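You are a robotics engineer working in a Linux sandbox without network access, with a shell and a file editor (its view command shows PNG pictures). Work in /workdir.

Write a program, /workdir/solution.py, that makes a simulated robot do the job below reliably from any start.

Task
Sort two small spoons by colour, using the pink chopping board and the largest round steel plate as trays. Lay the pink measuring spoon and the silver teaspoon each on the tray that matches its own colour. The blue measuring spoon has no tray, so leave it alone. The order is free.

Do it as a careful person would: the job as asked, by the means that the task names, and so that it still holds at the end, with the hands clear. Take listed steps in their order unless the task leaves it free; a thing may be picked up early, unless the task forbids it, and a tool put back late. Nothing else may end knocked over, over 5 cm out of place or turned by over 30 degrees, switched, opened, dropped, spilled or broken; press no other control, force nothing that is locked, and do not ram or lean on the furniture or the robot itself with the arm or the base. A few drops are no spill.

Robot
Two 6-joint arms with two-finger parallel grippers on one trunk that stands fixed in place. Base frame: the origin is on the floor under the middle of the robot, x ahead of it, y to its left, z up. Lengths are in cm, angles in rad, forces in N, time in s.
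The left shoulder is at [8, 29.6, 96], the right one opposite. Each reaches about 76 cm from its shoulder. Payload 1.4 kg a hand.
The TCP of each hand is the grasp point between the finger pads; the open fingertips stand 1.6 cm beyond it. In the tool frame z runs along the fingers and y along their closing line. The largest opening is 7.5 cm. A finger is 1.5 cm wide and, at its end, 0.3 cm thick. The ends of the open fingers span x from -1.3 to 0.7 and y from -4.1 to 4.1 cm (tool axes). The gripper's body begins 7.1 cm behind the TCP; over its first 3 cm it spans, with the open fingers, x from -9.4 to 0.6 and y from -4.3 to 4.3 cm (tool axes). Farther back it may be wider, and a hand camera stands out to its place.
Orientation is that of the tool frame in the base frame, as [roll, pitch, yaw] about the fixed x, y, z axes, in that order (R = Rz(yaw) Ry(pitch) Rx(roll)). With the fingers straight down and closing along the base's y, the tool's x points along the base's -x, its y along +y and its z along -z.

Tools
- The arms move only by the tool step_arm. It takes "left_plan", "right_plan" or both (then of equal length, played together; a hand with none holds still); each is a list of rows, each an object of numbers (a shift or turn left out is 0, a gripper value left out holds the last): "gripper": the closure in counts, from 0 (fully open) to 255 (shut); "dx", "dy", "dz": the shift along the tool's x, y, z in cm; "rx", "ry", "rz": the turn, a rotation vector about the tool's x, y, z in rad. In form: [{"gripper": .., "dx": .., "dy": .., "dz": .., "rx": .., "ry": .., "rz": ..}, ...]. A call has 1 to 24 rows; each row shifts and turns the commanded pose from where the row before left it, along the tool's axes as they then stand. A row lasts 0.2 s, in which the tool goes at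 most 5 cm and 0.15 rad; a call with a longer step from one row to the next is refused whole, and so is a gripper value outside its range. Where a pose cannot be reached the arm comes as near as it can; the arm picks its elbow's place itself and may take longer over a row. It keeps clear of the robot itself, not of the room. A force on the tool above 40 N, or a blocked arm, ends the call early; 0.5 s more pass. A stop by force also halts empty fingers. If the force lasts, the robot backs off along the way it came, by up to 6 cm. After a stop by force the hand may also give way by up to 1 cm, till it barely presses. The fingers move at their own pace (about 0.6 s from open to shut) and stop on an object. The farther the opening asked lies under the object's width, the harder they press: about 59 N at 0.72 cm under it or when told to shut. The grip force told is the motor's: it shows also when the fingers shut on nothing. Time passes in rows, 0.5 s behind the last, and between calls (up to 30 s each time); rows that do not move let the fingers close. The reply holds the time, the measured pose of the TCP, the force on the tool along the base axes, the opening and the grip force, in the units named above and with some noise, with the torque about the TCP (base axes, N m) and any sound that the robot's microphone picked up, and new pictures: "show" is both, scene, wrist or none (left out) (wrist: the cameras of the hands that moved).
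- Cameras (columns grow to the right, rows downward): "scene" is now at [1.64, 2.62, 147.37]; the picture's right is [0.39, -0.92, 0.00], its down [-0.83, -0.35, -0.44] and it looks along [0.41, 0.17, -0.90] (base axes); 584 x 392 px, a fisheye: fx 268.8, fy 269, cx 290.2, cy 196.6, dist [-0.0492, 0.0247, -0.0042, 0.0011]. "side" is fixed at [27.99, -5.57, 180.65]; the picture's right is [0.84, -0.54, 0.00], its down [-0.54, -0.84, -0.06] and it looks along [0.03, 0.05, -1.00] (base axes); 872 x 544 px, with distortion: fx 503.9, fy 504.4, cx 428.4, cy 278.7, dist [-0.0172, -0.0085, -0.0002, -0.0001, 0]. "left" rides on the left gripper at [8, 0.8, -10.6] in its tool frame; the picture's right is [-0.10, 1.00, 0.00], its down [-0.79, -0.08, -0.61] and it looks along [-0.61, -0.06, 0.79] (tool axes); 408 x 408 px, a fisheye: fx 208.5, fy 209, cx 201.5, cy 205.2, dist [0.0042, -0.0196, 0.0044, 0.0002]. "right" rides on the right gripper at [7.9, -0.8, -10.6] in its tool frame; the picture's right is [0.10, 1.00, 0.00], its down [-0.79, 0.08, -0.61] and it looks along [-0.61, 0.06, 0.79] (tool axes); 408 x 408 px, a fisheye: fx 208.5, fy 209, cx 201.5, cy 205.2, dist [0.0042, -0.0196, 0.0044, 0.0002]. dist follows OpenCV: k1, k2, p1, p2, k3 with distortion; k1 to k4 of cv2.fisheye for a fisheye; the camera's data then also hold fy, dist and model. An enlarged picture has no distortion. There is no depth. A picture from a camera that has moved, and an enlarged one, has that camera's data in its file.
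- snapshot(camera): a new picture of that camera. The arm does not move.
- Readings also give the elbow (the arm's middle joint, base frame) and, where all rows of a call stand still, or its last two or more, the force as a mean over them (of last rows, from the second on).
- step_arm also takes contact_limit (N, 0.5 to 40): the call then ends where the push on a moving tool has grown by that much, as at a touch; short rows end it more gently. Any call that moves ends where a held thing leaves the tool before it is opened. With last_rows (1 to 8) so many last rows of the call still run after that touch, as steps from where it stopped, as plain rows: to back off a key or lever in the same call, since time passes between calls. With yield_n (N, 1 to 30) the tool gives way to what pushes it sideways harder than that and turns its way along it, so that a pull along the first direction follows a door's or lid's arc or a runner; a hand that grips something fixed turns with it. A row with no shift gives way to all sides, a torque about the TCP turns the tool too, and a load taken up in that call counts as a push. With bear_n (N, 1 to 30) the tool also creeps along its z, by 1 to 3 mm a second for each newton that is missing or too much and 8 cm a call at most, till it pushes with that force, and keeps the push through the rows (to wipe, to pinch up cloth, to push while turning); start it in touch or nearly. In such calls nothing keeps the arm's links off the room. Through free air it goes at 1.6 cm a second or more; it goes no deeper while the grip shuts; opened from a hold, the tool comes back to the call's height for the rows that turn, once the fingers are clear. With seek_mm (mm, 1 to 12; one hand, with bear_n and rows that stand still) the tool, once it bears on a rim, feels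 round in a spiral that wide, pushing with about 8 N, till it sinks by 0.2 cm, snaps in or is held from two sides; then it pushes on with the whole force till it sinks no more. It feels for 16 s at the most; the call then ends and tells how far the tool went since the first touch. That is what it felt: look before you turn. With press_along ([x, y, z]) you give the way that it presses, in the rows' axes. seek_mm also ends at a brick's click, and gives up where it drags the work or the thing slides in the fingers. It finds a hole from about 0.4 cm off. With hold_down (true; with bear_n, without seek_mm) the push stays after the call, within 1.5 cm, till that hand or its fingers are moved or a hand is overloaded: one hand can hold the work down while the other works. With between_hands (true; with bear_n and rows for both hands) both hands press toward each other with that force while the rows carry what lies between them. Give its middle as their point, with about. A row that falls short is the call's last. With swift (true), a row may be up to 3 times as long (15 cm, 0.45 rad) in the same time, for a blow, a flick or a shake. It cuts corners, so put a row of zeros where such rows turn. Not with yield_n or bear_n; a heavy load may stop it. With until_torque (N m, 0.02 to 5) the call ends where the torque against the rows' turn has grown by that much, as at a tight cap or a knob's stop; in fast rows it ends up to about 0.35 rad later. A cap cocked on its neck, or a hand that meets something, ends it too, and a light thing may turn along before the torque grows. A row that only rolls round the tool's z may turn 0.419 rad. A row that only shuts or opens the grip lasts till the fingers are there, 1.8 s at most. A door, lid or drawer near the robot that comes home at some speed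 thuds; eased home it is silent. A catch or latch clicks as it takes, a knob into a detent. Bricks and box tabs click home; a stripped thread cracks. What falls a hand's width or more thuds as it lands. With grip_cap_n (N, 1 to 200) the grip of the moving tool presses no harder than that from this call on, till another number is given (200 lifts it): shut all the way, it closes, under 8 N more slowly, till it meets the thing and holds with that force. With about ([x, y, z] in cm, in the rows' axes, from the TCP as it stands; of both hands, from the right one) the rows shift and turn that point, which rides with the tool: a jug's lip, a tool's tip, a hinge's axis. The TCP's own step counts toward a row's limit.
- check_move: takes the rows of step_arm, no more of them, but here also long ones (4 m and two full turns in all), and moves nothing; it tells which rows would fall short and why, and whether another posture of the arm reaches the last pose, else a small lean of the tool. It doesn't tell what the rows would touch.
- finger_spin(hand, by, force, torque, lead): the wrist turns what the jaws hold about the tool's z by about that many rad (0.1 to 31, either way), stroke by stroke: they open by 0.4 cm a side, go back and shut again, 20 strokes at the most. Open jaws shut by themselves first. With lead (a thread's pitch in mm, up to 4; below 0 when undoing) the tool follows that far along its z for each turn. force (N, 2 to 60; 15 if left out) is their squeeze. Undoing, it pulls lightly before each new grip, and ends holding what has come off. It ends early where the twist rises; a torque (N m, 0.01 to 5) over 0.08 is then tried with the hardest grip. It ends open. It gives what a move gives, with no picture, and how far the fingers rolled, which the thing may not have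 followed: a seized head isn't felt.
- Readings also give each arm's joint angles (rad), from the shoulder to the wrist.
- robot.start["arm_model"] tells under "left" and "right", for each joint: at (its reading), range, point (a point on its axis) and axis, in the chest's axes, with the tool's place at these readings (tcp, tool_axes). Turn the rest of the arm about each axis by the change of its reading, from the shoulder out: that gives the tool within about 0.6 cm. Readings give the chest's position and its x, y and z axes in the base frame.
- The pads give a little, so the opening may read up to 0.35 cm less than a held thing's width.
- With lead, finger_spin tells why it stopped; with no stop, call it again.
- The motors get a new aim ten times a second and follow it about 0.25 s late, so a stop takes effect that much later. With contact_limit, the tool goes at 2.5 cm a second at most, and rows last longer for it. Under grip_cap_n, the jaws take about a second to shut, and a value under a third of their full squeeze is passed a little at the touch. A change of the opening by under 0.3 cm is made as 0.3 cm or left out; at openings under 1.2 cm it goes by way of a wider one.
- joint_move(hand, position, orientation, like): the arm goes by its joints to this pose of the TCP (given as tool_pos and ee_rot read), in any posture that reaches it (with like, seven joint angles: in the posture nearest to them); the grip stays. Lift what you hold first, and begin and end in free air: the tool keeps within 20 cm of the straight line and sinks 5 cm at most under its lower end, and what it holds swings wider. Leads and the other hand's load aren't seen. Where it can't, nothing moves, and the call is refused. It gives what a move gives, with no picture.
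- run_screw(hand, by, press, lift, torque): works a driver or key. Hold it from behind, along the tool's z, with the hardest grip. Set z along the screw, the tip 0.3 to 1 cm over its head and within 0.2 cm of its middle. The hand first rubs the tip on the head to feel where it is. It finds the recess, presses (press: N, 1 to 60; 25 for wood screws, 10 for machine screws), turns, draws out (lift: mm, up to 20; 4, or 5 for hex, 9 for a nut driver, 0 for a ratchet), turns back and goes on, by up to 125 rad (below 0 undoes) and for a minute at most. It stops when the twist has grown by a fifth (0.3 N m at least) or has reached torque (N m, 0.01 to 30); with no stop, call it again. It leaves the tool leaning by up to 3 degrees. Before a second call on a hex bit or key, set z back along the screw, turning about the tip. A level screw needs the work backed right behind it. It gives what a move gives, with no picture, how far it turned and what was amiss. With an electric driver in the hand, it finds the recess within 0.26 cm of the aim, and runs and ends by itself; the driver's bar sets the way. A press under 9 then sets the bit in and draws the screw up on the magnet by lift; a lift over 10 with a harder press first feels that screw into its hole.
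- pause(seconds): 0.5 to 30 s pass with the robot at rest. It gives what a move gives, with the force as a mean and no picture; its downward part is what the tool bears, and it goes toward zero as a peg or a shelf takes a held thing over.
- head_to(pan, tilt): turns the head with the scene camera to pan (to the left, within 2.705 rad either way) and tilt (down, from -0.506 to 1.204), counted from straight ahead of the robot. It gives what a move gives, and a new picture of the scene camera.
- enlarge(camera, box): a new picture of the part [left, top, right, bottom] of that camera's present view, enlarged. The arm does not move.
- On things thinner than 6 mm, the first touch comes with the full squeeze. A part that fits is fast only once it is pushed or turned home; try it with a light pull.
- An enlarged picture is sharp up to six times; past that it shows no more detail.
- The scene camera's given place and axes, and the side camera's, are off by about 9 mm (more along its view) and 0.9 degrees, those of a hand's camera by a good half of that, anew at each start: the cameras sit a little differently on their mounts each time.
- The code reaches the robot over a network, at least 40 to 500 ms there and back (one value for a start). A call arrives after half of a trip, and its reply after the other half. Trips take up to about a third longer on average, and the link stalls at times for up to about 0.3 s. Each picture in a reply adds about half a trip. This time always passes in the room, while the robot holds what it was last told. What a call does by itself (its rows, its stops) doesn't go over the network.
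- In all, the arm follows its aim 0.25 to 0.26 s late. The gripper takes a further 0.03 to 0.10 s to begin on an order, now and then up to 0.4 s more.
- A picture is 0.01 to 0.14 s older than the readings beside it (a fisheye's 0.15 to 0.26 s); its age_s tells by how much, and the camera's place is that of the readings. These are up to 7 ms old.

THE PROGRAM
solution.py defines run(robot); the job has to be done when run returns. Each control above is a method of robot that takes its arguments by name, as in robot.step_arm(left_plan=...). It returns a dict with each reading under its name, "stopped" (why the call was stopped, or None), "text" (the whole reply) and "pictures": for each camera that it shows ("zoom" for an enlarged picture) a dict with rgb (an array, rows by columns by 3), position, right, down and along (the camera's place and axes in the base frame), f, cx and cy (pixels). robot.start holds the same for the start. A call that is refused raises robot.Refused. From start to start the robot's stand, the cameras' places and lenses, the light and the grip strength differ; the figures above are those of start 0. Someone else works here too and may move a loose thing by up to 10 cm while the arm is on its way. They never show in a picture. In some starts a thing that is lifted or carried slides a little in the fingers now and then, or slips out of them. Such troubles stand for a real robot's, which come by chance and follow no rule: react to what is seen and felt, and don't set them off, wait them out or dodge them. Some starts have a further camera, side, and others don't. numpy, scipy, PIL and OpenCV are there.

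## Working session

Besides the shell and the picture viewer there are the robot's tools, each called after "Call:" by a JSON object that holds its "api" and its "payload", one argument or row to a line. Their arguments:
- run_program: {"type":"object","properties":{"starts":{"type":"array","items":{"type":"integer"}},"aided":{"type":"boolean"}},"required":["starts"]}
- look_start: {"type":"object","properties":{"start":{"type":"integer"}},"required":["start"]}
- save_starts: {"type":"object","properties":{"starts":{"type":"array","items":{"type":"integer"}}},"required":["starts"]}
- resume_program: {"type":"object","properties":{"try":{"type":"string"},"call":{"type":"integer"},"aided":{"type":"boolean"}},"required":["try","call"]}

Start 0 reads:
time_s: 0.0
left_tool_pos: [31.72, 23.46, 101.92]
left_ee_rot: [3.14, -0.005, -3.142]
left_force: [-0.1, 0.5, -0.9]
left_moment: [-0.01, -0.03, 0.03]
left_finger_gap: 7.5
left_grasp_force: 0.0
left_joint angles: [0.215, 0.154, 0.0, 1.504, 1.489, 1.573, 0.215]
left_elbow: [11.9, 28.72, 122.11]
right_tool_pos: [28.86, -42.02, 96.75]
right_ee_rot: [-3.129, -0.007, -3.141]
right_force: [-0.1, 0.8, -1.4]
right_moment: [0.01, 0.0, -0.01]
right_finger_gap: 7.5
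right_grasp_force: 0.1
right_joint angles: [-0.408, 0.101, 0.0, 1.77, 1.272, 1.585, -0.407]
right_elbow: [10.31, -31.79, 122.3]
chest position: [0.01, 0.01, 95.98]
chest axes: [[1.0, 0.0004, 0.0], [-0.0004, 1.0, 0.0], [0.0, 0.0, 1.0]]
head pan, tilt: [0.398, 1.115]
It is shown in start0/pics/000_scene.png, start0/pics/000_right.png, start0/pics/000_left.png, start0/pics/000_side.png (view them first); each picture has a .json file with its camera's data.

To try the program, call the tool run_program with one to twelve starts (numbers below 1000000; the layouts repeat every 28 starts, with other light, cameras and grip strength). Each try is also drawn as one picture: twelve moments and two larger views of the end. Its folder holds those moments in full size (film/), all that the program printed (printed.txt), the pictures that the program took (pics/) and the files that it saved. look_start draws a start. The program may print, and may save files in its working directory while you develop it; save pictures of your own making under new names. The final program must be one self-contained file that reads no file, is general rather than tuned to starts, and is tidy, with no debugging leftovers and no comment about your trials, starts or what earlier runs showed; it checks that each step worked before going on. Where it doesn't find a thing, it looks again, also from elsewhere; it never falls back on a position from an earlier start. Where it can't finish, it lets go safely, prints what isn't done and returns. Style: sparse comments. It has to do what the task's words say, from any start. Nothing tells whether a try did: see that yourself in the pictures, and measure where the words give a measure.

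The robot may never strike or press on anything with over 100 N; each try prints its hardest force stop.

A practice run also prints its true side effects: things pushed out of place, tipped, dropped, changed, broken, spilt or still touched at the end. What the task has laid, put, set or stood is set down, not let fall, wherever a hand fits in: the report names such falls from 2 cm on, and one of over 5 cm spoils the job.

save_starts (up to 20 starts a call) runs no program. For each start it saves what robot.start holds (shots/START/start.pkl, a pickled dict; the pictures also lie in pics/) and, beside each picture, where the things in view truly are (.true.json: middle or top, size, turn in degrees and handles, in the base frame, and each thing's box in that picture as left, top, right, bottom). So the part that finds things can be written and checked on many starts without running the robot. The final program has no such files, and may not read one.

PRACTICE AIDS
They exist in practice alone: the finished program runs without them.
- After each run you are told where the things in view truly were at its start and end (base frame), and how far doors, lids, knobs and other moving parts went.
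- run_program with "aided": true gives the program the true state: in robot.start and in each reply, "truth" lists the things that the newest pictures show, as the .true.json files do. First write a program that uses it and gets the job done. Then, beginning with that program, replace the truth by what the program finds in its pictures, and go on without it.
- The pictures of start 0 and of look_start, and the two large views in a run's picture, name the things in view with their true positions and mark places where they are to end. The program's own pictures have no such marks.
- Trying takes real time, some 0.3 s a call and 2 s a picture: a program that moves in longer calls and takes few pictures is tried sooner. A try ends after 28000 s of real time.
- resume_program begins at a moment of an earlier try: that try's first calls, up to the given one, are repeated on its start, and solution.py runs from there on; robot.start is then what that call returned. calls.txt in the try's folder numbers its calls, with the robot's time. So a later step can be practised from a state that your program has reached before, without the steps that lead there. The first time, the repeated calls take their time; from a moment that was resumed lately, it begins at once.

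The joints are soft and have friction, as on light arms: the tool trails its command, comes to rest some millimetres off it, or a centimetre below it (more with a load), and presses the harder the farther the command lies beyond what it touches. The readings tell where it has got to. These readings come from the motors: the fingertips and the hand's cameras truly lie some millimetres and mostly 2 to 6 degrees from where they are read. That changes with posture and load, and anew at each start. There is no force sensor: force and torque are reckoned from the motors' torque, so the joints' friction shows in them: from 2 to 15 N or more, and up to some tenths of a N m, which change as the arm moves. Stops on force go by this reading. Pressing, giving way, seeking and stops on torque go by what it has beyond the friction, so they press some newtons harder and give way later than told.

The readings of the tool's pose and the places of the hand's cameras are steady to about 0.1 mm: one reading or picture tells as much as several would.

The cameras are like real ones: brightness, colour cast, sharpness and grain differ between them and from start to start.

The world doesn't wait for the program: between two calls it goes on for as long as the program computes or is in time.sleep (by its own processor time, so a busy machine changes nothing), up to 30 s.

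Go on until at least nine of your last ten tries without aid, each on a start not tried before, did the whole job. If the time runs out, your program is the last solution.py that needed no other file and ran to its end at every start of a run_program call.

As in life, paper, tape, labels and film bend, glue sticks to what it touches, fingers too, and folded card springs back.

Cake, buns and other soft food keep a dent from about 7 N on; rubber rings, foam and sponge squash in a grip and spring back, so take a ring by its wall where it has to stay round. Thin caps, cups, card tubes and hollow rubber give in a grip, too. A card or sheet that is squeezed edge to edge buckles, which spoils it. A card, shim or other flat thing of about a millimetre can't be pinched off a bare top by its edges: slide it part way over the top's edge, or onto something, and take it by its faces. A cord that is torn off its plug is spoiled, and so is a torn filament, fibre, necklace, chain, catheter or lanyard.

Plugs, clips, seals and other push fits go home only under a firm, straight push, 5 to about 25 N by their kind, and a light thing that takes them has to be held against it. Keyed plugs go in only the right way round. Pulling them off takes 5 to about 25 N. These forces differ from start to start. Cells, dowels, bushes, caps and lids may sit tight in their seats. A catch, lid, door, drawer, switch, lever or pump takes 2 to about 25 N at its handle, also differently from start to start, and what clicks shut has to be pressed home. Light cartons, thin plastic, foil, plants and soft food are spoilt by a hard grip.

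```bash
cd /workdir && ls -laR . | head -50 && cat start0/pics/*.json && nproc && free -g && python3 -c "import cv2, numpy, scipy; print(cv2.__version__, numpy.__version__, scipy.__version__)"; pip list 2>/dev/null
```

```text
.:
total 16
drwxr-xr-x  4 agent agent 4096 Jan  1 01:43 .
drwxr-xr-x 22 root  root  4096 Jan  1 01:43 ..
drwxr-xr-x  2 agent agent 4096 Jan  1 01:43 pics
drwxr-xr-x  3 agent agent 4096 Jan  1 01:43 start0

./pics:
total 8
drwxr-xr-x 2 agent agent 4096 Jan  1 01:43 .
drwxr-xr-x 4 agent agent 4096 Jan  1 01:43 ..

./start0:
total 12
drwxr-xr-x 3 agent agent 4096 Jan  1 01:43 .
drwxr-xr-x 4 agent agent 4096 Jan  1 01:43 ..
drwxr-xr-x 2 agent agent 4096 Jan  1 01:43 pics

./start0/pics:
total 1552
drwxr-xr-x 2 agent agent   4096 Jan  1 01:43 .
drwxr-xr-x 3 agent agent   4096 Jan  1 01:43 ..
-rw-r--r-- 1 agent agent    271 Jan  1  1970 000_left.json
-rw-r--r-- 1 agent agent 244623 Jan  1  1970 000_left.png
-rw-r--r-- 1 agent agent    274 Jan  1  1970 000_right.json
-rw-r--r-- 1 agent agent 240599 Jan  1  1970 000_right.png
-rw-r--r-- 1 agent agent    270 Jan  1  1970 000_scene.json
-rw-r--r-- 1 agent agent 388282 Jan  1  1970 000_scene.png
-rw-r--r-- 1 agent agent    274 Jan  1  1970 000_side.json
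-rw-r--r-- 1 agent agent 686906 Jan  1  1970 000_side.png
{"position": [23.87, 24.28, 112.6], "right": [0.0978, 0.9952, 0.001], "down": [0.7904, -0.0783, 0.6076], "along": [0.6047, -0.0586, -0.7943], "f": 208.5, "cx": 201.5, "cy": 205.2, "fy": 209.0, "dist": [0.0042, -0.0196, 0.0044, 0.0002], "model": "fisheye", "age_s": 0.203}{"position": [20.96, -42.72, 107.38], "right": [-0.0962, 0.9953, -0.0119], "down": [0.7923, 0.0838, 0.6044], "along": [0.6025, 0.0487, -0.7967], "f": 208.5, "cx": 201.5, "cy": 205.2, "fy": 209.0, "dist": [0.0042, -0.0196, 0.0044, 0.0002], "model": "fisheye", "age_s": 0.169}{"position": [1.64, 2.62, 147.37], "right": [0.3871, -0.922, 0.0], "down": [-0.8281, -0.3477, -0.4398], "along": [0.4055, 0.1703, -0.8981], "f": 268.8, "cx": 290.2, "cy": 196.6, "fy": 269.0, "dist": [-0.0492, 0.0247, -0.0042, 0.0011], "model": "fisheye", "age_s": 0.183}{"position": [27.99, -5.57, 180.65], "right": [0.8433, -0.5374, 0.0], "down": [-0.5363, -0.8416, -0.064], "along": [0.0344, 0.054, -0.9979], "f": 503.9, "cx": 428.4, "cy": 278.7, "fy": 504.4, "dist": [-0.0172, -0.0085, -0.0002, -0.0001, 0], "model": "radial", "age_s": 0.09}2
               total        used        free      shared  buff/cache   available
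Mem:               3           0           3           0           0           3
Swap:              0           0           0
4.12.0 2.3.5 1.16.1
```

View /workdir/start0/pics/000_scene.png

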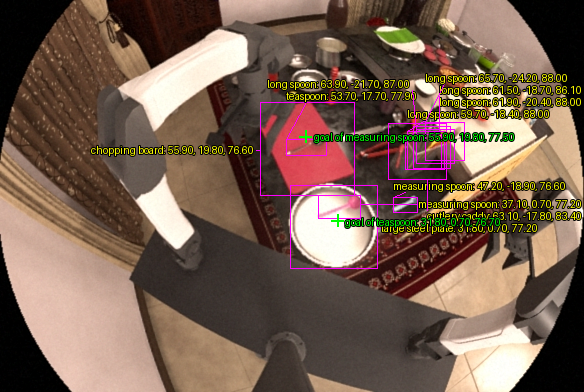

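View /workdir/start0/pics/000_side.png

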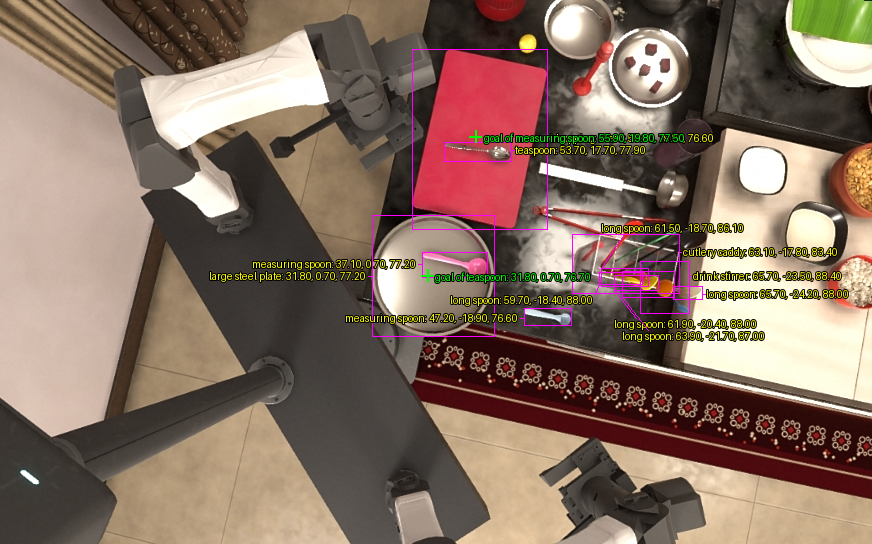

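View /workdir/start0/pics/000_left.png

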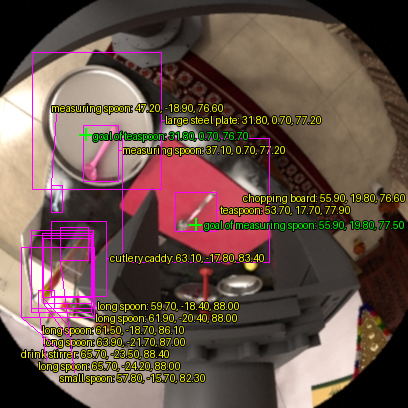

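View /workdir/start0/pics/000_right.png

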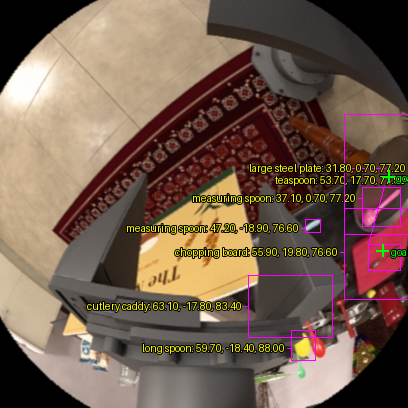

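Call:
{"api": "save_starts", "payload": {
  "starts": [0,1,2,3,4,5,6,7,8,9,10,11,12,13,14,15,16,17,18,19]
}}

```text
shots/0: start.pkl, pics/000_scene.true.json, pics/000_right.true.json, pics/000_left.true.json, pics/000_side.true.json
shots/1: start.pkl, pics/000_scene.true.json, pics/000_right.true.json, pics/000_left.true.json, pics/000_side.true.json
shots/2: start.pkl, pics/000_scene.true.json, pics/000_right.true.json, pics/000_left.true.json, pics/000_side.true.json
shots/3: start.pkl, pics/000_scene.true.json, pics/000_right.true.json, pics/000_left.true.json, pics/000_side.true.json
shots/4: start.pkl, pics/000_scene.true.json, pics/000_right.true.json, pics/000_left.true.json, pics/000_side.true.json
shots/5: start.pkl, pics/000_scene.true.json, pics/000_right.true.json, pics/000_left.true.json, pics/000_side.true.json
shots/6: start.pkl, pics/000_scene.true.json, pics/000_right.true.json, pics/000_left.true.json, pics/000_side.true.json
shots/7: start.pkl, pics/000_scene.true.json, pics/000_right.true.json, pics/000_left.true.json, pics/000_side.true.json
shots/8: start.pkl, pics/000_scene.true.json, pics/000_right.true.json, pics/000_left.true.json, pics/000_side.true.json
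shots/9: start.pkl, pics/000_scene.true.json, pics/000_right.true.json, pics/000_left.true.json, pics/000_side.true.json
shots/10: start.pkl, pics/000_scene.true.json, pics/000_right.true.json, pics/000_left.true.json, pics/000_side.true.json
shots/11: start.pkl, pics/000_scene.true.json, pics/000_right.true.json, pics/000_left.true.json, pics/000_side.true.json
shots/12: start.pkl, pics/000_scene.true.json, pics/000_right.true.json, pics/000_left.true.json, pics/000_side.true.json
shots/13: start.pkl, pics/000_scene.true.json, pics/000_right.true.json, pics/000_left.true.json, pics/000_side.true.json
shots/14: start.pkl, pics/000_scene.true.json, pics/000_right.true.json, pics/000_left.true.json, pics/000_side.true.json
shots/15: start.pkl, pics/000_scene.true.json, pics/000_right.true.json, pics/000_left.true.json, pics/000_side.true.json
shots/16: start.pkl, pics/000_scene.true.json, pics/000_right.true.json, pics/000_left.true.json, pics/000_side.true.json
shots/17: start.pkl, pics/000_scene.true.json, pics/000_right.true.json, pics/000_left.true.json, pics/000_side.true.json
shots/18: start.pkl, pics/000_scene.true.json, pics/000_right.true.json, pics/000_left.true.json, pics/000_side.true.json
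shots/19: start.pkl, pics/000_scene.true.json, pics/000_right.true.json, pics/000_left.true.json, pics/000_side.true.json
```

```bash
cd /workdir && ls shots/0 shots/0/pics && cat shots/0/pics/000_side.true.json && python3 -c "
import pickle
s=pickle.load(open('shots/0/start.pkl','rb'))
for k,v in s.items():
    if k=='pictures':
        for c,p in v.items():
            print(c,{a:(b.shape if a=='rgb' else b) for a,b in p.items()})
    else: print(k,repr(v))
"
```

```text
shots/0:
pics
start.pkl

shots/0/pics:
000_left.json
000_left.png
000_left.true.json
000_right.json
000_right.png
000_right.true.json
000_scene.json
000_scene.png
000_scene.true.json
000_side.json
000_side.png
000_side.true.json
{"time_s": 0.0, "things": [{"name": "measuring spoon", "centre": [37.1, 0.7, 77.2], "size": [13.5, 4.0, 1.8], "yaw": -45.0, "tilt": 20, "foot_top_z": [75.7, 78.8], "box": [422, 252, 487, 277]}, {"name": "chopping board", "centre": [55.9, 19.8, 76.6], "size": [22.0, 35.0, 1.2], "yaw": -45.0, "tilt": 0, "foot_top_z": [76.0, 77.2], "box": [412, 49, 547, 229]}, {"name": "teaspoon", "centre": [53.7, 17.7, 77.9], "size": [14.0, 2.9, 1.4], "yaw": -45.0, "tilt": 0, "foot_top_z": [77.2, 78.6], "handles": [[52.4, 19.1, 77.9]], "box": [444, 142, 511, 161]}, {"name": "large steel plate", "centre": [31.8, 0.7, 77.2], "size": [25.0, 24.6, 2.4], "yaw": -45.0, "tilt": 0, "foot_top_z": [76.0, 78.4], "box": [372, 215, 494, 336]}, {"name": "measuring spoon", "centre": [47.2, -18.9, 76.6], "size": [9.5, 2.4, 1.2], "yaw": -45.0, "tilt": 0, "foot_top_z": [76.0, 77.2], "box": [524, 308, 571, 325]}, {"name": "long spoon", "centre": [59.7, -18.4, 88.0], "size": [23.2, 2.9, 0.8], "yaw": -151.0, "tilt": 98, "foot_top_z": [76.4, 99.6], "box": [599, 272, 642, 284]}, {"name": "long spoon", "centre": [61.9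, -20.4, 88.0], "size": [23.2, 2.9, 0.8], "yaw": -163.0, "tilt": 90, "foot_top_z": [76.3, 99.7], "box": [614, 275, 658, 290]}, {"name": "long spoon", "centre": [61.5, -18.7, 86.1], "size": [19.5, 2.9, 0.8], "yaw": -116.0, "tilt": 97, "foot_top_z": [76.3, 95.9], "box": [601, 268, 648, 286]}, {"name": "long spoon", "centre": [63.9, -21.7, 87.0], "size": [21.5, 2.9, 0.8], "yaw": -118.0, "tilt": 95, "foot_top_z": [76.2, 97.8], "box": [622, 271, 674, 297]}, {"name": "drink stirrer", "centre": [65.7, -23.5, 88.4], "size": [26.2, 1.8, 0.6], "yaw": -136.0, "tilt": 114, "foot_top_z": [76.4, 100.5], "box": [640, 261, 689, 313]}, {"name": "long spoon", "centre": [65.7, -24.2, 88.0], "size": [23.4, 2.9, 0.8], "yaw": -97.0, "tilt": 99, "foot_top_z": [76.4, 99.7], "box": [673, 286, 702, 299]}, {"name": "small spoon", "centre": [57.8, -15.7, 82.3], "size": [11.8, 2.0, 0.6], "yaw": -134.0, "tilt": 99, "foot_top_z": [76.4, 88.2]}, {"name": "cutlery caddy", "centre": [63.1, -17.8, 83.4], "size": [14.6, 7.5, 14.8], "yaw": -45.0, "tilt": 0, "foot_top_z": [76.0, 90.8], "box": [572, 234, 679, 293]}]}stopped None
text 'time_s: 0.0\nleft_tool_pos: [31.72, 23.46, 101.92]\nleft_ee_rot: [3.14, -0.005, -3.142]\nleft_force: [-0.1, 0.5, -0.9]\nleft_moment: [-0.01, -0.03, 0.03]\nleft_finger_gap: 7.5\nleft_grasp_force: 0.0\nleft_joint angles: [0.215, 0.154, 0.0, 1.504, 1.489, 1.573, 0.215]\nleft_elbow: [11.9, 28.72, 122.11]\nright_tool_pos: [28.86, -42.02, 96.75]\nright_ee_rot: [-3.129, -0.007, -3.141]\nright_force: [-0.1, 0.8, -1.4]\nright_moment: [0.01, 0.0, -0.01]\nright_finger_gap: 7.5\nright_grasp_force: 0.1\nright_joint angles: [-0.408, 0.101, 0.0, 1.77, 1.272, 1.585, -0.407]\nright_elbow: [10.31, -31.79, 122.3]\nchest position: [0.01, 0.01, 95.98]\nchest axes: [[1.0, 0.0004, 0.0], [-0.0004, 1.0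, 0.0], [0.0, 0.0, 1.0]]\nhead pan, tilt: [0.398, 1.115]'
time_s 0.0
left_tool_pos [31.72, 23.46, 101.92]
left_ee_rot [3.14, -0.005, -3.142]
left_force [-0.1, 0.5, -0.9]
left_moment [-0.01, -0.03, 0.03]
left_finger_gap 7.5
left_grasp_force 0.0
left_joint angles [0.215, 0.154, 0.0, 1.504, 1.489, 1.573, 0.215]
left_elbow [11.9, 28.72, 122.11]
right_tool_pos [28.86, -42.02, 96.75]
right_ee_rot [-3.129, -0.007, -3.141]
right_force [-0.1, 0.8, -1.4]
right_moment [0.01, 0.0, -0.01]
right_finger_gap 7.5
right_grasp_force 0.1
right_joint angles [-0.408, 0.101, 0.0, 1.77, 1.272, 1.585, -0.407]
right_elbow [10.31, -31.79, 122.3]
chest position [0.01, 0.01, 95.98]
chest axes [[1.0, 0.0004, 0.0], [-0.0004, 1.0, 0.0], [0.0, 0.0, 1.0]]
head pan, tilt [0.398, 1.115]
scene {'position': array([  1.64,   2.62, 147.37]), 'right': array([ 0.3871, -0.922 ,  0.    ]), 'down': array([-0.8281, -0.3477, -0.4398]), 'along': array([ 0.4055,  0.1703, -0.8981]), 'f': 268.8, 'cx': 290.2, 'cy': 196.6, 'fy': 269.0, 'dist': array([-0.0492,  0.0247, -0.0042,  0.0011]), 'model': 'fisheye', 'age_s': 0.183, 'rgb': (392, 584, 3)}
right {'position': array([ 20.96, -42.72, 107.38]), 'right': array([-0.0962,  0.9953, -0.0119]), 'down': array([0.7923, 0.0838, 0.6044]), 'along': array([ 0.6025,  0.0487, -0.7967]), 'f': 208.5, 'cx': 201.5, 'cy': 205.2, 'fy': 209.0, 'dist': array([ 0.0042, -0.0196,  0.0044,  0.0002]), 'model': 'fisheye', 'age_s': 0.169, 'rgb': (408, 408, 3)}
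left {'position': array([ 23.87,  24.28, 112.6 ]), 'right': array([0.0978, 0.9952, 0.001 ]), 'down': array([ 0.7904, -0.0783,  0.6076]), 'along': array([ 0.6047, -0.0586, -0.7943]), 'f': 208.5, 'cx': 201.5, 'cy': 205.2, 'fy': 209.0, 'dist': array([ 0.0042, -0.0196,  0.0044,  0.0002]), 'model': 'fisheye', 'age_s': 0.203, 'rgb': (408, 408, 3)}
side {'position': array([ 27.99,  -5.57, 180.65]), 'right': array([ 0.8433, -0.5374,  0.    ]), 'down': array([-0.5363, -0.8416, -0.064 ]), 'along': array([ 0.0344,  0.054 , -0.9979]), 'f': 503.9, 'cx': 428.4, 'cy': 278.7, 'fy': 504.4, 'dist': array([-0.0172, -0.0085, -0.0002, -0.0001,  0.    ]), 'model': 'radial', 'age_s': 0.09, 'rgb': (544, 872, 3)}
arm_model {'left': {'at': [0.2152, 0.15324, 0.0, 1.5043, 1.48911, 1.57202, 0.21485], 'range': [[-2.58309, 3.01942], [-1.53589, 2.05949], [0.0, 0.0], [0.03491, 3.05433], [-1.53589, 1.53589], [0.03491, 3.10669], [-2.05949, 2.05949]], 'point': [[6.0, 30.0, -4.09], [7.95, 29.57, 0.0], [7.95, 29.57, 0.0], [11.89, 28.71, 26.09], [36.24, 23.38, 29.94], [40.07, 22.55, 22.52], [36.19, 23.4, 19.01]], 'axis': [[0.0, 0.0, -1.0], [0.2136, 0.9769, 0.0], [0.0, 0.0, 0.0], [0.2136, 0.9769, 0.0], [0.2136, 0.9769, 0.0], [0.9769, -0.2136, -0.005], [0.0046, -0.0024, 1.0]], 'slides': [False, False, False, False, False, False, False], 'tcp': [31.73, 23.44, 5.93], 'tool_axes': [[-1.0, 0.0004, 0.0046], [0.0004, 1.0, 0.0024], [-0.0046, 0.0024, -1.0]]}, 'right': {'at': [-0.40771, 0.10123, 0.0, 1.77011, 1.27252, 1.58511, -0.40684], 'range': [[-2.58309, 3.01942], [-1.53589, 2.05949], [0.0, 0.0], [0.03491, 3.05433], [-1.53589, 1.53589], [0.03491, 3.10669], [-2.05949, 2.05949]], 'point': [[6.0, -30.0, -4.09], [7.84, -30.79, 0.0], [7.84, -30.79, 0.0], [10.29, -31.85, 26.26], [33.4, -41.83, 24.74], [37.01, -43.4, 17.33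], [33.36, -41.87, 13.81]], 'axis': [[0.0, 0.0, 1.0], [0.3966, 0.918, 0.0], [0.0, 0.0, 0.0], [0.3966, 0.918, 0.0], [0.3966, 0.918, 0.0], [-0.918, 0.3966, 0.0024], [-0.0078, -0.0121, -0.9999]], 'slides': [False, False, False, False, False, False, False], 'tcp': [28.85, -42.03, 0.75], 'tool_axes': [[-1.0, 0.001, 0.0078], [0.0009, 0.9999, -0.0121], [-0.0078, -0.0121, -0.9999]]}}
```

Call:
{"api": "save_starts", "payload": {
  "starts": [20,21,22,23,24,25,26,27,28,29,30,31,32,33,34,35,36,37,38,39]
}}

```text
shots/20: start.pkl, pics/000_scene.true.json, pics/000_right.true.json, pics/000_left.true.json, pics/000_side.true.json
shots/21: start.pkl, pics/000_scene.true.json, pics/000_right.true.json, pics/000_left.true.json, pics/000_side.true.json
shots/22: start.pkl, pics/000_scene.true.json, pics/000_right.true.json, pics/000_left.true.json, pics/000_side.true.json
shots/23: start.pkl, pics/000_scene.true.json, pics/000_right.true.json, pics/000_left.true.json, pics/000_side.true.json
shots/24: start.pkl, pics/000_scene.true.json, pics/000_right.true.json, pics/000_left.true.json, pics/000_side.true.json
shots/25: start.pkl, pics/000_scene.true.json, pics/000_right.true.json, pics/000_left.true.json, pics/000_side.true.json
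shots/26: start.pkl, pics/000_scene.true.json, pics/000_right.true.json, pics/000_left.true.json, pics/000_side.true.json
shots/27: start.pkl, pics/000_scene.true.json, pics/000_right.true.json, pics/000_left.true.json, pics/000_side.true.json
shots/28: start.pkl, pics/000_scene.true.json, pics/000_right.true.json, pics/000_left.true.json, pics/000_side.true.json
shots/29: start.pkl, pics/000_scene.true.json, pics/000_right.true.json, pics/000_left.true.json, pics/000_side.true.json
shots/30: start.pkl, pics/000_scene.true.json, pics/000_right.true.json, pics/000_left.true.json, pics/000_side.true.json
shots/31: start.pkl, pics/000_scene.true.json, pics/000_right.true.json, pics/000_left.true.json, pics/000_side.true.json
shots/32: start.pkl, pics/000_scene.true.json, pics/000_right.true.json, pics/000_left.true.json, pics/000_side.true.json
shots/33: start.pkl, pics/000_scene.true.json, pics/000_right.true.json, pics/000_left.true.json, pics/000_side.true.json
shots/34: start.pkl, pics/000_scene.true.json, pics/000_right.true.json, pics/000_left.true.json, pics/000_side.true.json
shots/35: start.pkl, pics/000_scene.true.json, pics/000_right.true.json, pics/000_left.true.json, pics/000_side.true.json
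shots/36: start.pkl, pics/000_scene.true.json, pics/000_right.true.json, pics/000_left.true.json, pics/000_side.true.json
shots/37: start.pkl, pics/000_scene.true.json, pics/000_right.true.json, pics/000_left.true.json, pics/000_side.true.json
shots/38: start.pkl, pics/000_scene.true.json, pics/000_right.true.json, pics/000_left.true.json, pics/000_side.true.json
shots/39: start.pkl, pics/000_scene.true.json, pics/000_right.true.json, pics/000_left.true.json, pics/000_side.true.json
```

```bash
cd /workdir && cat > tab.py <<'E'
import pickle,json,glob,sys
import numpy as np
for s in range(40):
    st=pickle.load(open(f'shots/{s}/start.pkl','rb'))
    th={}
    for f in glob.glob(f'shots/{s}/pics/*.true.json'):
        for t in json.load(open(f))['things']:
            th[(t['name'],tuple(t['centre']))]=t
    print(s,list(st['pictures']),'head',st['head pan, tilt'],'L',st['left_tool_pos'],'R',st['right_tool_pos'],'chest',st['chest position'], 'side',st['pictures'].get('side',{}).get('position'))
    for k in sorted(th):
        t=th[k]
        if t['name'] in('long spoon','drink stirrer','small spoon'):continue
        print('    ',t['name'],t['centre'],t['size'],t['yaw'],t['tilt'],t['foot_top_z'],t.get('handles',''))
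E
python3 tab.py | head -150
```

```text
0 ['scene', 'right', 'left', 'side'] head [0.398, 1.115] L [31.72, 23.46, 101.92] R [28.86, -42.02, 96.75] chest [0.01, 0.01, 95.98] side [ 27.99  -5.57 180.65]
     chopping board [55.9, 19.8, 76.6] [22.0, 35.0, 1.2] -45.0 0 [76.0, 77.2] 
     cutlery caddy [63.1, -17.8, 83.4] [14.6, 7.5, 14.8] -45.0 0 [76.0, 90.8] 
     large steel plate [31.8, 0.7, 77.2] [25.0, 24.6, 2.4] -45.0 0 [76.0, 78.4] 
     measuring spoon [37.1, 0.7, 77.2] [13.5, 4.0, 1.8] -45.0 20 [75.7, 78.8] 
     measuring spoon [47.2, -18.9, 76.6] [9.5, 2.4, 1.2] -45.0 0 [76.0, 77.2] 
     teaspoon [53.7, 17.7, 77.9] [14.0, 2.9, 1.4] -45.0 0 [77.2, 78.6] [[52.4, 19.1, 77.9]]
1 ['scene', 'right', 'left', 'side'] head [-0.377, 0.969] L [37.0, 28.42, 94.21] R [32.41, -7.46, 94.32] chest [0.02, 0.01, 96.01] side [ 16.96   7.63 172.2 ]
     chopping board [62.9, 19.8, 76.6] [22.0, 35.0, 1.2] -45.0 0 [76.0, 77.2] 
     cutlery caddy [70.1, -17.8, 83.4] [14.6, 7.5, 14.8] -45.0 0 [76.0, 90.8] 
     large steel plate [38.9, 0.7, 77.2] [25.0, 24.6, 2.4] -45.0 0 [76.0, 78.4] 
     measuring spoon [44.2, 0.7, 77.2] [13.5, 4.0, 1.8] -45.0 20 [75.7, 78.8] 
     measuring spoon [54.3, -18.9, 76.6] [9.5, 2.4, 1.2] -45.0 0 [76.0, 77.2] 
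     teaspoon [60.8, 17.7, 77.9] [14.0, 2.9, 1.4] -45.0 0 [77.2, 78.6] [[59.4, 19.0, 77.9]]
2 ['scene', 'right', 'left', 'side'] head [-0.387, 1.141] L [29.34, 15.91, 100.49] R [25.33, -9.72, 101.31] chest [-0.01, -0.0, 96.01] side [ 34.18   4.59 175.9 ]
     chopping board [59.4, 16.3, 76.6] [22.0, 35.0, 1.2] -45.0 0 [76.0, 77.2] 
     large steel plate [35.4, -2.8, 77.2] [25.0, 24.6, 2.4] -45.0 0 [76.0, 78.4] 
     measuring spoon [40.6, -2.9, 77.2] [13.5, 4.0, 1.8] -45.0 20 [75.7, 78.8] 
     measuring spoon [50.7, -22.4, 76.6] [9.5, 2.4, 1.2] -45.0 0 [76.0, 77.2] 
     teaspoon [57.3, 14.2, 77.9] [14.0, 2.9, 1.4] -45.0 0 [77.2, 78.6] [[55.9, 15.5, 77.9]]
3 ['scene', 'right', 'left', 'side'] head [0.194, 1.114] L [31.55, 23.72, 94.24] R [26.38, -7.33, 97.65] chest [-0.01, 0.02, 96.01] side [ 47.53  14.22 176.49]
     chopping board [55.9, 19.8, 76.6] [22.0, 35.0, 1.2] -45.0 0 [76.0, 77.2] 
     cutlery caddy [63.1, -17.8, 83.4] [14.6, 7.5, 14.8] -45.0 0 [76.0, 90.8] 
     large steel plate [31.8, 0.7, 77.2] [25.0, 24.6, 2.4] -45.0 0 [76.0, 78.4] 
     measuring spoon [37.1, 0.7, 77.2] [13.5, 4.0, 1.8] -45.0 20 [75.7, 78.8] 
     measuring spoon [47.2, -18.9, 76.6] [9.5, 2.4, 1.2] -45.0 0 [76.0, 77.2] 
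     teaspoon [53.7, 17.7, 77.9] [14.0, 2.9, 1.4] -45.0 0 [77.2, 78.6] [[52.4, 19.1, 77.9]]
4 ['scene', 'right', 'left', 'side'] head [-0.349, 1.201] L [29.09, 16.18, 97.5] R [26.32, -6.89, 98.29] chest [-0.0, 0.0, 96.01] side [ 67.74   9.59 174.45]
     chopping board [62.9, 19.8, 76.6] [22.0, 35.0, 1.2] -45.0 0 [76.0, 77.2] 
     large steel plate [38.9, 0.7, 77.2] [25.0, 24.6, 2.4] -45.0 0 [76.0, 78.4] 
     measuring spoon [44.2, 0.7, 77.2] [13.5, 4.0, 1.8] -45.0 20 [75.7, 78.8] 
     measuring spoon [54.3, -18.9, 76.6] [9.5, 2.4, 1.2] -45.0 0 [76.0, 77.2] 
     teaspoon [60.8, 17.7, 77.9] [14.0, 2.9, 1.4] -45.0 0 [77.2, 78.6] [[59.4, 19.0, 77.9]]
5 ['scene', 'right', 'left', 'side'] head [-0.269, 1.201] L [37.36, 23.52, 94.19] R [31.96, -9.3, 94.35] chest [0.01, 0.02, 96.0] side [ 54.4   -3.18 175.09]
     chopping board [59.4, 16.3, 76.6] [22.0, 35.0, 1.2] -45.0 0 [76.0, 77.2] 
     cutlery caddy [66.6, -21.4, 83.4] [14.6, 7.5, 14.8] -45.0 0 [76.0, 90.8] 
     large steel plate [35.4, -2.8, 77.2] [25.0, 24.6, 2.4] -45.0 0 [76.0, 78.4] 
     measuring spoon [40.6, -2.9, 77.2] [13.5, 4.0, 1.8] -45.0 20 [75.7, 78.8] 
     measuring spoon [50.7, -22.5, 76.6] [9.5, 2.4, 1.2] -45.0 0 [76.0, 77.2] 
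     teaspoon [57.3, 14.1, 77.9] [14.0, 2.9, 1.4] -45.0 0 [77.2, 78.6] [[55.9, 15.5, 77.9]]
6 ['scene', 'right', 'left', 'side'] head [-0.485, 1.201] L [32.33, 22.75, 98.98] R [32.01, -9.2, 94.31] chest [0.0, -0.01, 96.01] side [ 22.26   3.54 209.87]
     chopping board [55.9, 19.8, 76.6] [22.0, 35.0, 1.2] -45.0 0 [76.0, 77.2] 
     cutlery caddy [63.1, -17.8, 83.4] [14.6, 7.5, 14.8] -45.0 0 [76.0, 90.8] 
     large steel plate [31.8, 0.7, 77.2] [25.0, 24.6, 2.4] -45.0 0 [76.0, 78.4] 
     measuring spoon [37.1, 0.7, 77.2] [13.5, 4.0, 1.8] -45.0 20 [75.7, 78.8] 
     measuring spoon [47.2, -18.9, 76.6] [9.5, 2.4, 1.2] -45.0 0 [76.0, 77.2] 
     teaspoon [53.7, 17.7, 77.9] [14.0, 2.9, 1.4] -45.0 0 [77.2, 78.6] [[52.4, 19.0, 77.9]]
7 ['scene', 'right', 'left', 'side'] head [0.255, 0.782] L [29.42, 15.57, 101.58] R [32.05, -9.19, 94.3] chest [0.01, -0.01, 96.01] side [ 62.75   9.   175.43]
     chopping board [62.9, 19.8, 76.6] [22.0, 35.0, 1.2] -45.0 0 [76.0, 77.2] 
     cutlery caddy [70.1, -17.8, 83.4] [14.6, 7.5, 14.8] -45.0 0 [76.0, 90.8] 
     large steel plate [38.9, 0.7, 77.2] [25.0, 24.6, 2.4] -45.0 0 [76.0, 78.4] 
     measuring spoon [44.2, 0.7, 77.2] [13.5, 4.0, 1.8] -45.0 20 [75.7, 78.8] 
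     measuring spoon [54.3, -18.9, 76.6] [9.5, 2.4, 1.2] -45.0 0 [76.0, 77.2] 
     teaspoon [60.8, 17.7, 77.9] [14.0, 2.9, 1.4] -45.0 0 [77.2, 78.6] [[59.4, 19.0, 77.9]]
8 ['scene', 'right', 'left', 'side'] head [-0.227, 1.075] L [33.89, 20.49, 94.28] R [27.92, -43.85, 97.51] chest [-0.0, -0.0, 96.01] side [  6.58   7.59 212.26]
     chopping board [59.4, 16.3, 76.6] [22.0, 35.0, 1.2] -45.0 0 [76.0, 77.2] 
     large steel plate [35.4, -2.8, 77.2] [25.0, 24.6, 2.4] -45.0 0 [76.0, 78.4] 
     measuring spoon [40.6, -2.9, 77.2] [13.5, 4.0, 1.8] -45.0 20 [75.7, 78.8] 
     measuring spoon [50.7, -22.4, 76.6] [9.5, 2.4, 1.2] -45.0 0 [76.0, 77.2] 
     teaspoon [57.3, 14.2, 77.9] [14.0, 2.9, 1.4] -45.0 0 [77.2, 78.6] [[55.9, 15.5, 77.9]]
9 ['scene', 'right', 'left', 'side'] head [-0.164, 1.201] L [31.01, 24.46, 102.1] R [31.8, -9.72, 96.64] chest [0.01, 0.01, 96.02] side [ 69.76  -5.16 170.03]
     chopping board [55.9, 19.8, 76.6] [22.0, 35.0, 1.2] -45.0 0 [76.0, 77.2] 
     cutlery caddy [63.1, -17.8, 83.4] [14.6, 7.5, 14.8] -45.0 0 [76.0, 90.8] 
     large steel plate [31.8, 0.7, 77.2] [25.0, 24.6, 2.4] -45.0 0 [76.0, 78.4] 
     measuring spoon [37.1, 0.7, 77.2] [13.5, 4.0, 1.8] -45.0 20 [75.7, 78.8] 
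     measuring spoon [47.2, -18.9, 76.6] [9.5, 2.4, 1.2] -45.0 0 [76.0, 77.2] 
     teaspoon [53.7, 17.7, 77.9] [14.0, 2.9, 1.4] -45.0 0 [77.2, 78.6] [[52.4, 19.0, 77.9]]
10 ['scene', 'right', 'left', 'side'] head [-0.251, 1.201] L [34.54, 19.26, 96.34] R [32.19, -8.94, 94.31] chest [0.01, 0.01, 96.0] side [ 48.52  -4.31 175.25]
     chopping board [62.9, 19.8, 76.6] [22.0, 35.0, 1.2] -45.0 0 [76.0, 77.2] 
     cutlery caddy [70.2, -17.8, 83.4] [14.6, 7.5, 14.8] -45.0 0 [76.0, 90.8] 
     large steel plate [38.9, 0.7, 77.2] [25.0, 24.6, 2.4] -45.0 0 [76.0, 78.4] 
     measuring spoon [44.2, 0.7, 77.2] [13.5, 4.0, 1.8] -45.0 20 [75.7, 78.8] 
     measuring spoon [54.3, -18.9, 76.6] [9.5, 2.4, 1.2] -45.0 0 [76.0, 77.2] 
     teaspoon [60.8, 17.7, 77.9] [14.0, 2.9, 1.4] -45.0 0 [77.2, 78.6] [[59.4, 19.1, 77.9]]
11 ['scene', 'right', 'left', 'side'] head [-0.129, 1.201] L [36.01, 15.97, 94.32] R [27.94, -43.91, 98.14] chest [-0.02, 0.02, 96.0] side [ 17.34  -9.35 178.15]
     chopping board [59.4, 16.3, 76.6] [22.0, 35.0, 1.2] -45.0 0 [76.0, 77.2] 
     large steel plate [35.4, -2.8, 77.2] [25.0, 24.6, 2.4] -45.0 0 [76.0, 78.4] 
     measuring spoon [40.6, -2.9, 77.2] [13.5, 4.0, 1.8] -45.0 20 [75.7, 78.8] 
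     measuring spoon [50.7, -22.4, 76.6] [9.5, 2.4, 1.2] -45.0 0 [76.0, 77.2] 
     teaspoon [57.3, 14.2, 77.9] [14.0, 2.9, 1.4] -45.0 0 [77.2, 78.6] [[55.9, 15.5, 77.9]]
12 ['scene', 'right', 'left', 'side'] head [0.099, 0.881] L [28.86, 16.58, 102.37] R [35.93, -47.38, 94.24] chest [0.01, 0.0, 96.01] side [ 51.59 -18.63 183.08]
     chopping board [62.9, 19.8, 76.6] [22.0, 35.0, 1.2] -45.0 0 [76.0, 77.2] 
     large steel plate [38.9, 0.7, 77.2] [25.0, 24.6, 2.4] -45.0 0 [76.0, 78.4] 
     measuring spoon [44.2, 0.7, 77.2] [13.5, 4.0, 1.8] -45.0 20 [75.7, 78.8] 
     measuring spoon [54.3, -18.9, 76.6] [9.5, 2.4, 1.2] -45.0 0 [76.0, 77.2] 
     teaspoon [60.8, 17.7, 77.9] [14.0, 2.9, 1.4] -45.0 0 [77.2, 78.6] [[59.4, 19.0, 77.9]]
13 ['scene', 'right', 'left', 'side'] head [-0.557, 1.201] L [38.19, 26.35, 94.26] R [25.85, -8.89, 100.18] chest [0.0, -0.01, 95.99] side [ 42.54  30.18 173.96]
     chopping board [59.4, 16.3, 76.6] [22.0, 35.0, 1.2] -45.0 0 [76.0, 77.2] 
     large steel plate [35.4, -2.8, 77.2] [25.0, 24.6, 2.4] -45.0 0 [76.0, 78.4] 
     measuring spoon [40.6, -2.9, 77.2] [13.5, 4.0, 1.8] -45.0 20 [75.7, 78.8] 
     measuring spoon [50.7, -22.5, 76.6] [9.5, 2.4, 1.2] -45.0 0 [76.0, 77.2] Traceback (most recent call last):
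  File "/workdir/tab.py", line 13, in <module>
    print('    ',t['name'],t['centre'],t['size'],t['yaw'],t['tilt'],t['foot_top_z'],t.get('handles',''))
                                       ~^^^^^^^^
KeyError: 'size'
```

```bash
cd /workdir && mkdir -p v && cat > mont.py <<'E'
import pickle,sys,cv2,numpy as np
def mont(ims,cols,path):
    h=max(i.shape[0] for i in ims);w=max(i.shape[1] for i in ims)
    rows=(len(ims)+cols-1)//cols
    M=np.zeros((rows*h,cols*w,3),np.uint8)
    for k,i in enumerate(ims):
        M[k//cols*h:k//cols*h+i.shape[0],k%cols*w:k%cols*w+i.shape[1]]=i
    cv2.imwrite(path,M[...,::-1])
if __name__=='__main__':
    for a in range(0,36,9):
        ims=[]
        for s in range(a,a+9):
            st=pickle.load(open(f'shots/{s}/start.pkl','rb'))
            im=st['pictures']['scene']['rgb'].copy()
            cv2.putText(im,str(s),(5,25),0,0.8,(0,255,0),2)
            ims.append(im)
        mont(ims,3,f'v/scene{a}.png')
E
python3 mont.py
```

```text
(no output)
```

```bash
cd /workdir && cat > tab.py <<'E'
import pickle,json,glob,sys
import numpy as np
for s in range(int(sys.argv[1]),int(sys.argv[2])):
    st=pickle.load(open(f'shots/{s}/start.pkl','rb'))
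    th={}
    for f in glob.glob(f'shots/{s}/pics/*.true.json'):
        for t in json.load(open(f))['things']:
            if 'size' in t: th[(t['name'],t['size'][0])]=t
    g=lambda k:(th[k]['centre'],th[k]['yaw']) if k in th else None
    print(s,'side' in st['pictures'],st['head pan, tilt'],g(('chopping board',22.0)),g(('large steel plate',25.0)),g(('measuring spoon',13.5)),g(('teaspoon',14.0)))
E
python3 tab.py 13 40
```

```text
13 True [-0.557, 1.201] ([59.4, 16.3, 76.6], -45.0) ([35.4, -2.8, 77.2], -45.0) ([40.6, -2.9, 77.2], -45.0) ([57.3, 14.1, 77.9], -45.0)
14 True [-0.503, 0.96] ([62.9, 19.8, 76.6], -45.0) ([38.9, 0.7, 77.2], -45.0) ([44.2, 0.7, 77.2], -45.0) ([60.8, 17.7, 77.9], -45.0)
15 True [-0.332, 1.101] ([59.4, 16.3, 76.6], -45.0) ([35.4, -2.8, 77.2], -45.0) ([40.6, -2.9, 77.2], -45.0) ([57.3, 14.1, 77.9], -45.0)
16 True [0.562, 1.124] ([62.9, 19.8, 76.6], -45.0) ([38.9, 0.7, 77.2], -45.0) ([44.2, 0.7, 77.2], -45.0) ([60.8, 17.7, 77.9], -45.0)
17 True [0.209, 1.201] ([59.4, 16.3, 76.6], -45.0) ([35.4, -2.8, 77.2], -45.0) ([40.6, -2.9, 77.2], -45.0) ([57.3, 14.2, 77.9], -45.0)
18 True [0.262, 0.92] ([59.4, 16.3, 76.6], -45.0) ([35.4, -2.8, 77.2], -45.0) ([40.6, -2.9, 77.2], -45.0) ([57.3, 14.2, 77.9], -45.0)
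19 True [-0.264, 0.789] ([59.4, 16.3, 76.6], -45.0) ([35.4, -2.8, 77.2], -45.0) ([40.6, -2.9, 77.2], -45.0) ([57.3, 14.1, 77.9], -45.0)
20 True [-0.103, 1.201] ([59.4, 16.3, 76.6], -45.0) ([35.4, -2.8, 77.2], -45.0) ([40.6, -2.9, 77.2], -45.0) ([57.3, 14.2, 77.9], -45.0)
21 True [0.531, 1.201] ([59.4, 16.3, 76.6], -45.0) ([35.4, -2.8, 77.2], -45.0) ([40.6, -2.9, 77.2], -45.0) ([57.3, 14.1, 77.9], -45.0)
22 True [0.01, 1.082] ([59.4, 16.3, 76.6], -45.0) ([35.4, -2.8, 77.2], -45.0) ([40.6, -2.9, 77.2], -45.0) ([57.3, 14.1, 77.9], -45.0)
23 True [0.279, 1.201] ([59.4, 16.3, 76.6], -45.0) ([35.4, -2.8, 77.2], -45.0) ([40.6, -2.9, 77.2], -45.0) ([57.3, 14.2, 77.9], -45.0)
24 True [0.157, 0.927] ([59.4, 16.3, 76.6], -45.0) ([35.4, -2.8, 77.2], -45.0) ([40.6, -2.9, 77.2], -45.0) ([57.3, 14.2, 77.9], -45.0)
25 True [-0.545, 1.201] ([59.4, 16.3, 76.6], -45.0) ([35.4, -2.8, 77.2], -45.0) ([40.6, -2.9, 77.2], -45.0) ([57.3, 14.2, 77.9], -45.0)
26 True [-0.229, 0.855] ([59.4, 16.3, 76.6], -45.0) ([35.4, -2.8, 77.2], -45.0) ([40.6, -2.9, 77.2], -45.0) ([57.3, 14.2, 77.9], -45.0)
27 True [-0.208, 0.977] ([59.4, 16.3, 76.6], -45.0) ([35.4, -2.8, 77.2], -45.0) ([40.6, -2.9, 77.2], -45.0) ([57.3, 14.1, 77.9], -45.0)
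28 True [0.122, 0.922] ([55.9, 19.8, 76.6], -45.0) ([31.8, 0.7, 77.2], -45.0) ([37.1, 0.7, 77.2], -45.0) ([53.7, 17.7, 77.9], -45.0)
29 True [0.586, 1.192] ([62.9, 19.8, 76.6], -45.0) ([38.9, 0.7, 77.2], -45.0) ([44.2, 0.7, 77.2], -45.0) ([60.8, 17.7, 77.9], -45.0)
30 True [-0.389, 1.166] ([59.4, 16.3, 76.6], -45.0) ([35.4, -2.8, 77.2], -45.0) ([40.6, -2.9, 77.2], -45.0) ([57.3, 14.1, 77.9], -45.0)
31 True [0.147, 1.201] ([55.9, 19.8, 76.6], -45.0) ([31.8, 0.7, 77.2], -45.0) ([37.1, 0.7, 77.2], -45.0) ([53.7, 17.7, 77.9], -45.0)
32 True [0.419, 0.771] ([62.9, 19.8, 76.6], -45.0) ([38.9, 0.7, 77.2], -45.0) ([44.2, 0.7, 77.2], -45.0) ([60.8, 17.7, 77.9], -45.0)
33 True [-0.365, 0.871] ([59.4, 16.3, 76.6], -45.0) ([35.4, -2.8, 77.2], -45.0) ([40.6, -2.9, 77.2], -45.0) ([57.3, 14.1, 77.9], -45.0)
34 True [0.175, 1.019] ([55.9, 19.8, 76.6], -45.0) ([31.8, 0.7, 77.2], -45.0) ([37.1, 0.7, 77.2], -45.0) ([53.7, 17.7, 77.9], -45.0)
35 True [-0.449, 1.201] ([62.9, 19.8, 76.6], -45.0) ([38.9, 0.7, 77.2], -45.0) ([44.2, 0.7, 77.2], -45.0) ([60.8, 17.7, 77.9], -45.0)
36 True [0.052, 1.07] ([59.4, 16.3, 76.6], -45.0) ([35.4, -2.8, 77.2], -45.0) ([40.6, -2.9, 77.2], -45.0) ([57.3, 14.1, 77.9], -45.0)
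37 True [-0.559, 0.918] ([55.9, 19.8, 76.6], -45.0) ([31.8, 0.7, 77.2], -45.0) ([37.1, 0.7, 77.2], -45.0) ([53.7, 17.7, 77.9], -45.0)
38 True [0.585, 1.031] ([62.9, 19.8, 76.6], -45.0) ([38.9, 0.7, 77.2], -45.0) ([44.2, 0.7, 77.2], -45.0) ([60.8, 17.7, 77.9], -45.0)
39 True [-0.223, 0.949] ([59.4, 16.3, 76.6], -45.0) ([35.4, -2.8, 77.2], -45.0) ([40.6, -2.9, 77.2], -45.0) ([57.3, 14.2, 77.9], -45.0)
```

View /workdir/v/scene0.png

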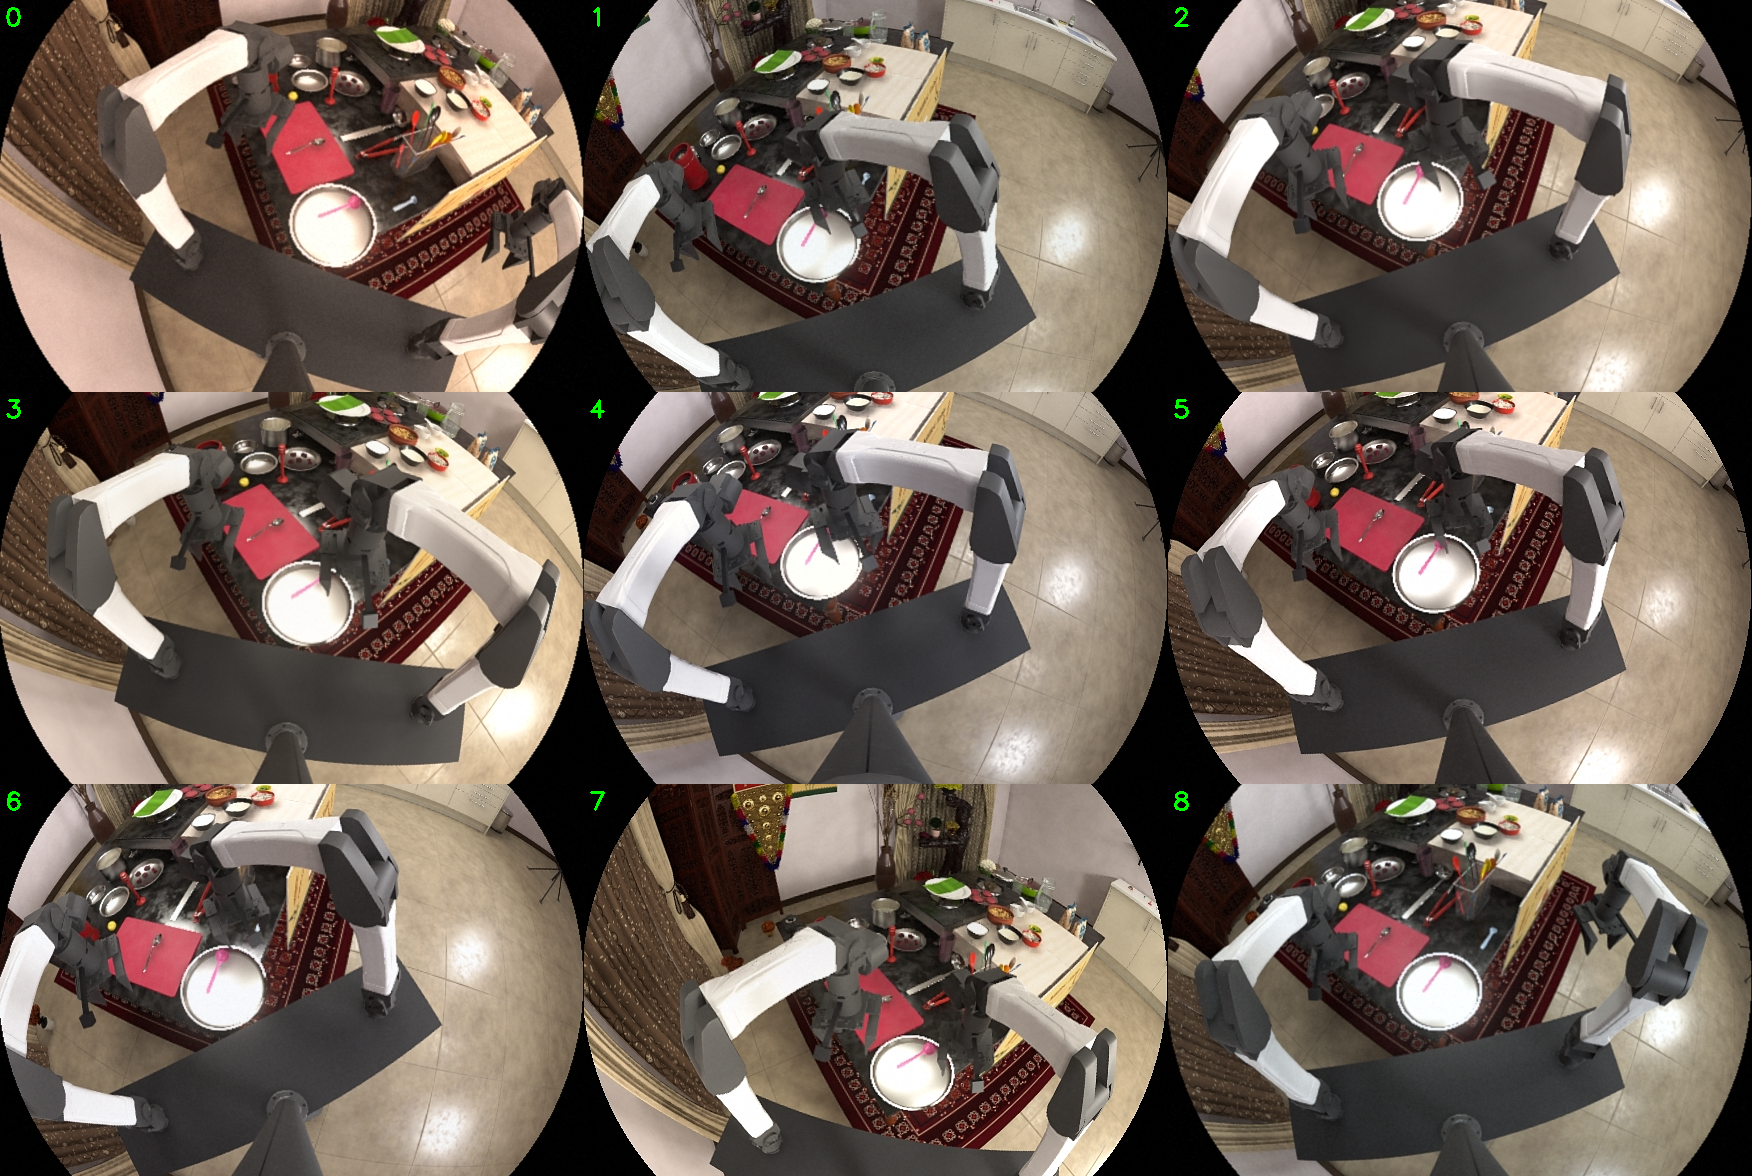

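```bash
cd /workdir && python3 -c "
import pickle,cv2
st=pickle.load(open('shots/0/start.pkl','rb'))
im=st['pictures']['side']['rgb'][20:360,350:720]
cv2.imwrite('v/a.png',cv2.resize(im,None,fx=3.5,fy=3.5,interpolation=cv2.INTER_CUBIC)[...,::-1])
from mont import mont
ims=[]
for s in [0,1,2,3,8,12]:
    st=pickle.load(open(f'shots/{s}/start.pkl','rb'))
    ims+= [st['pictures']['left']['rgb'],st['pictures']['right']['rgb']]
mont(ims,4,'v/b.png')
"
```

```text
(no output)
```

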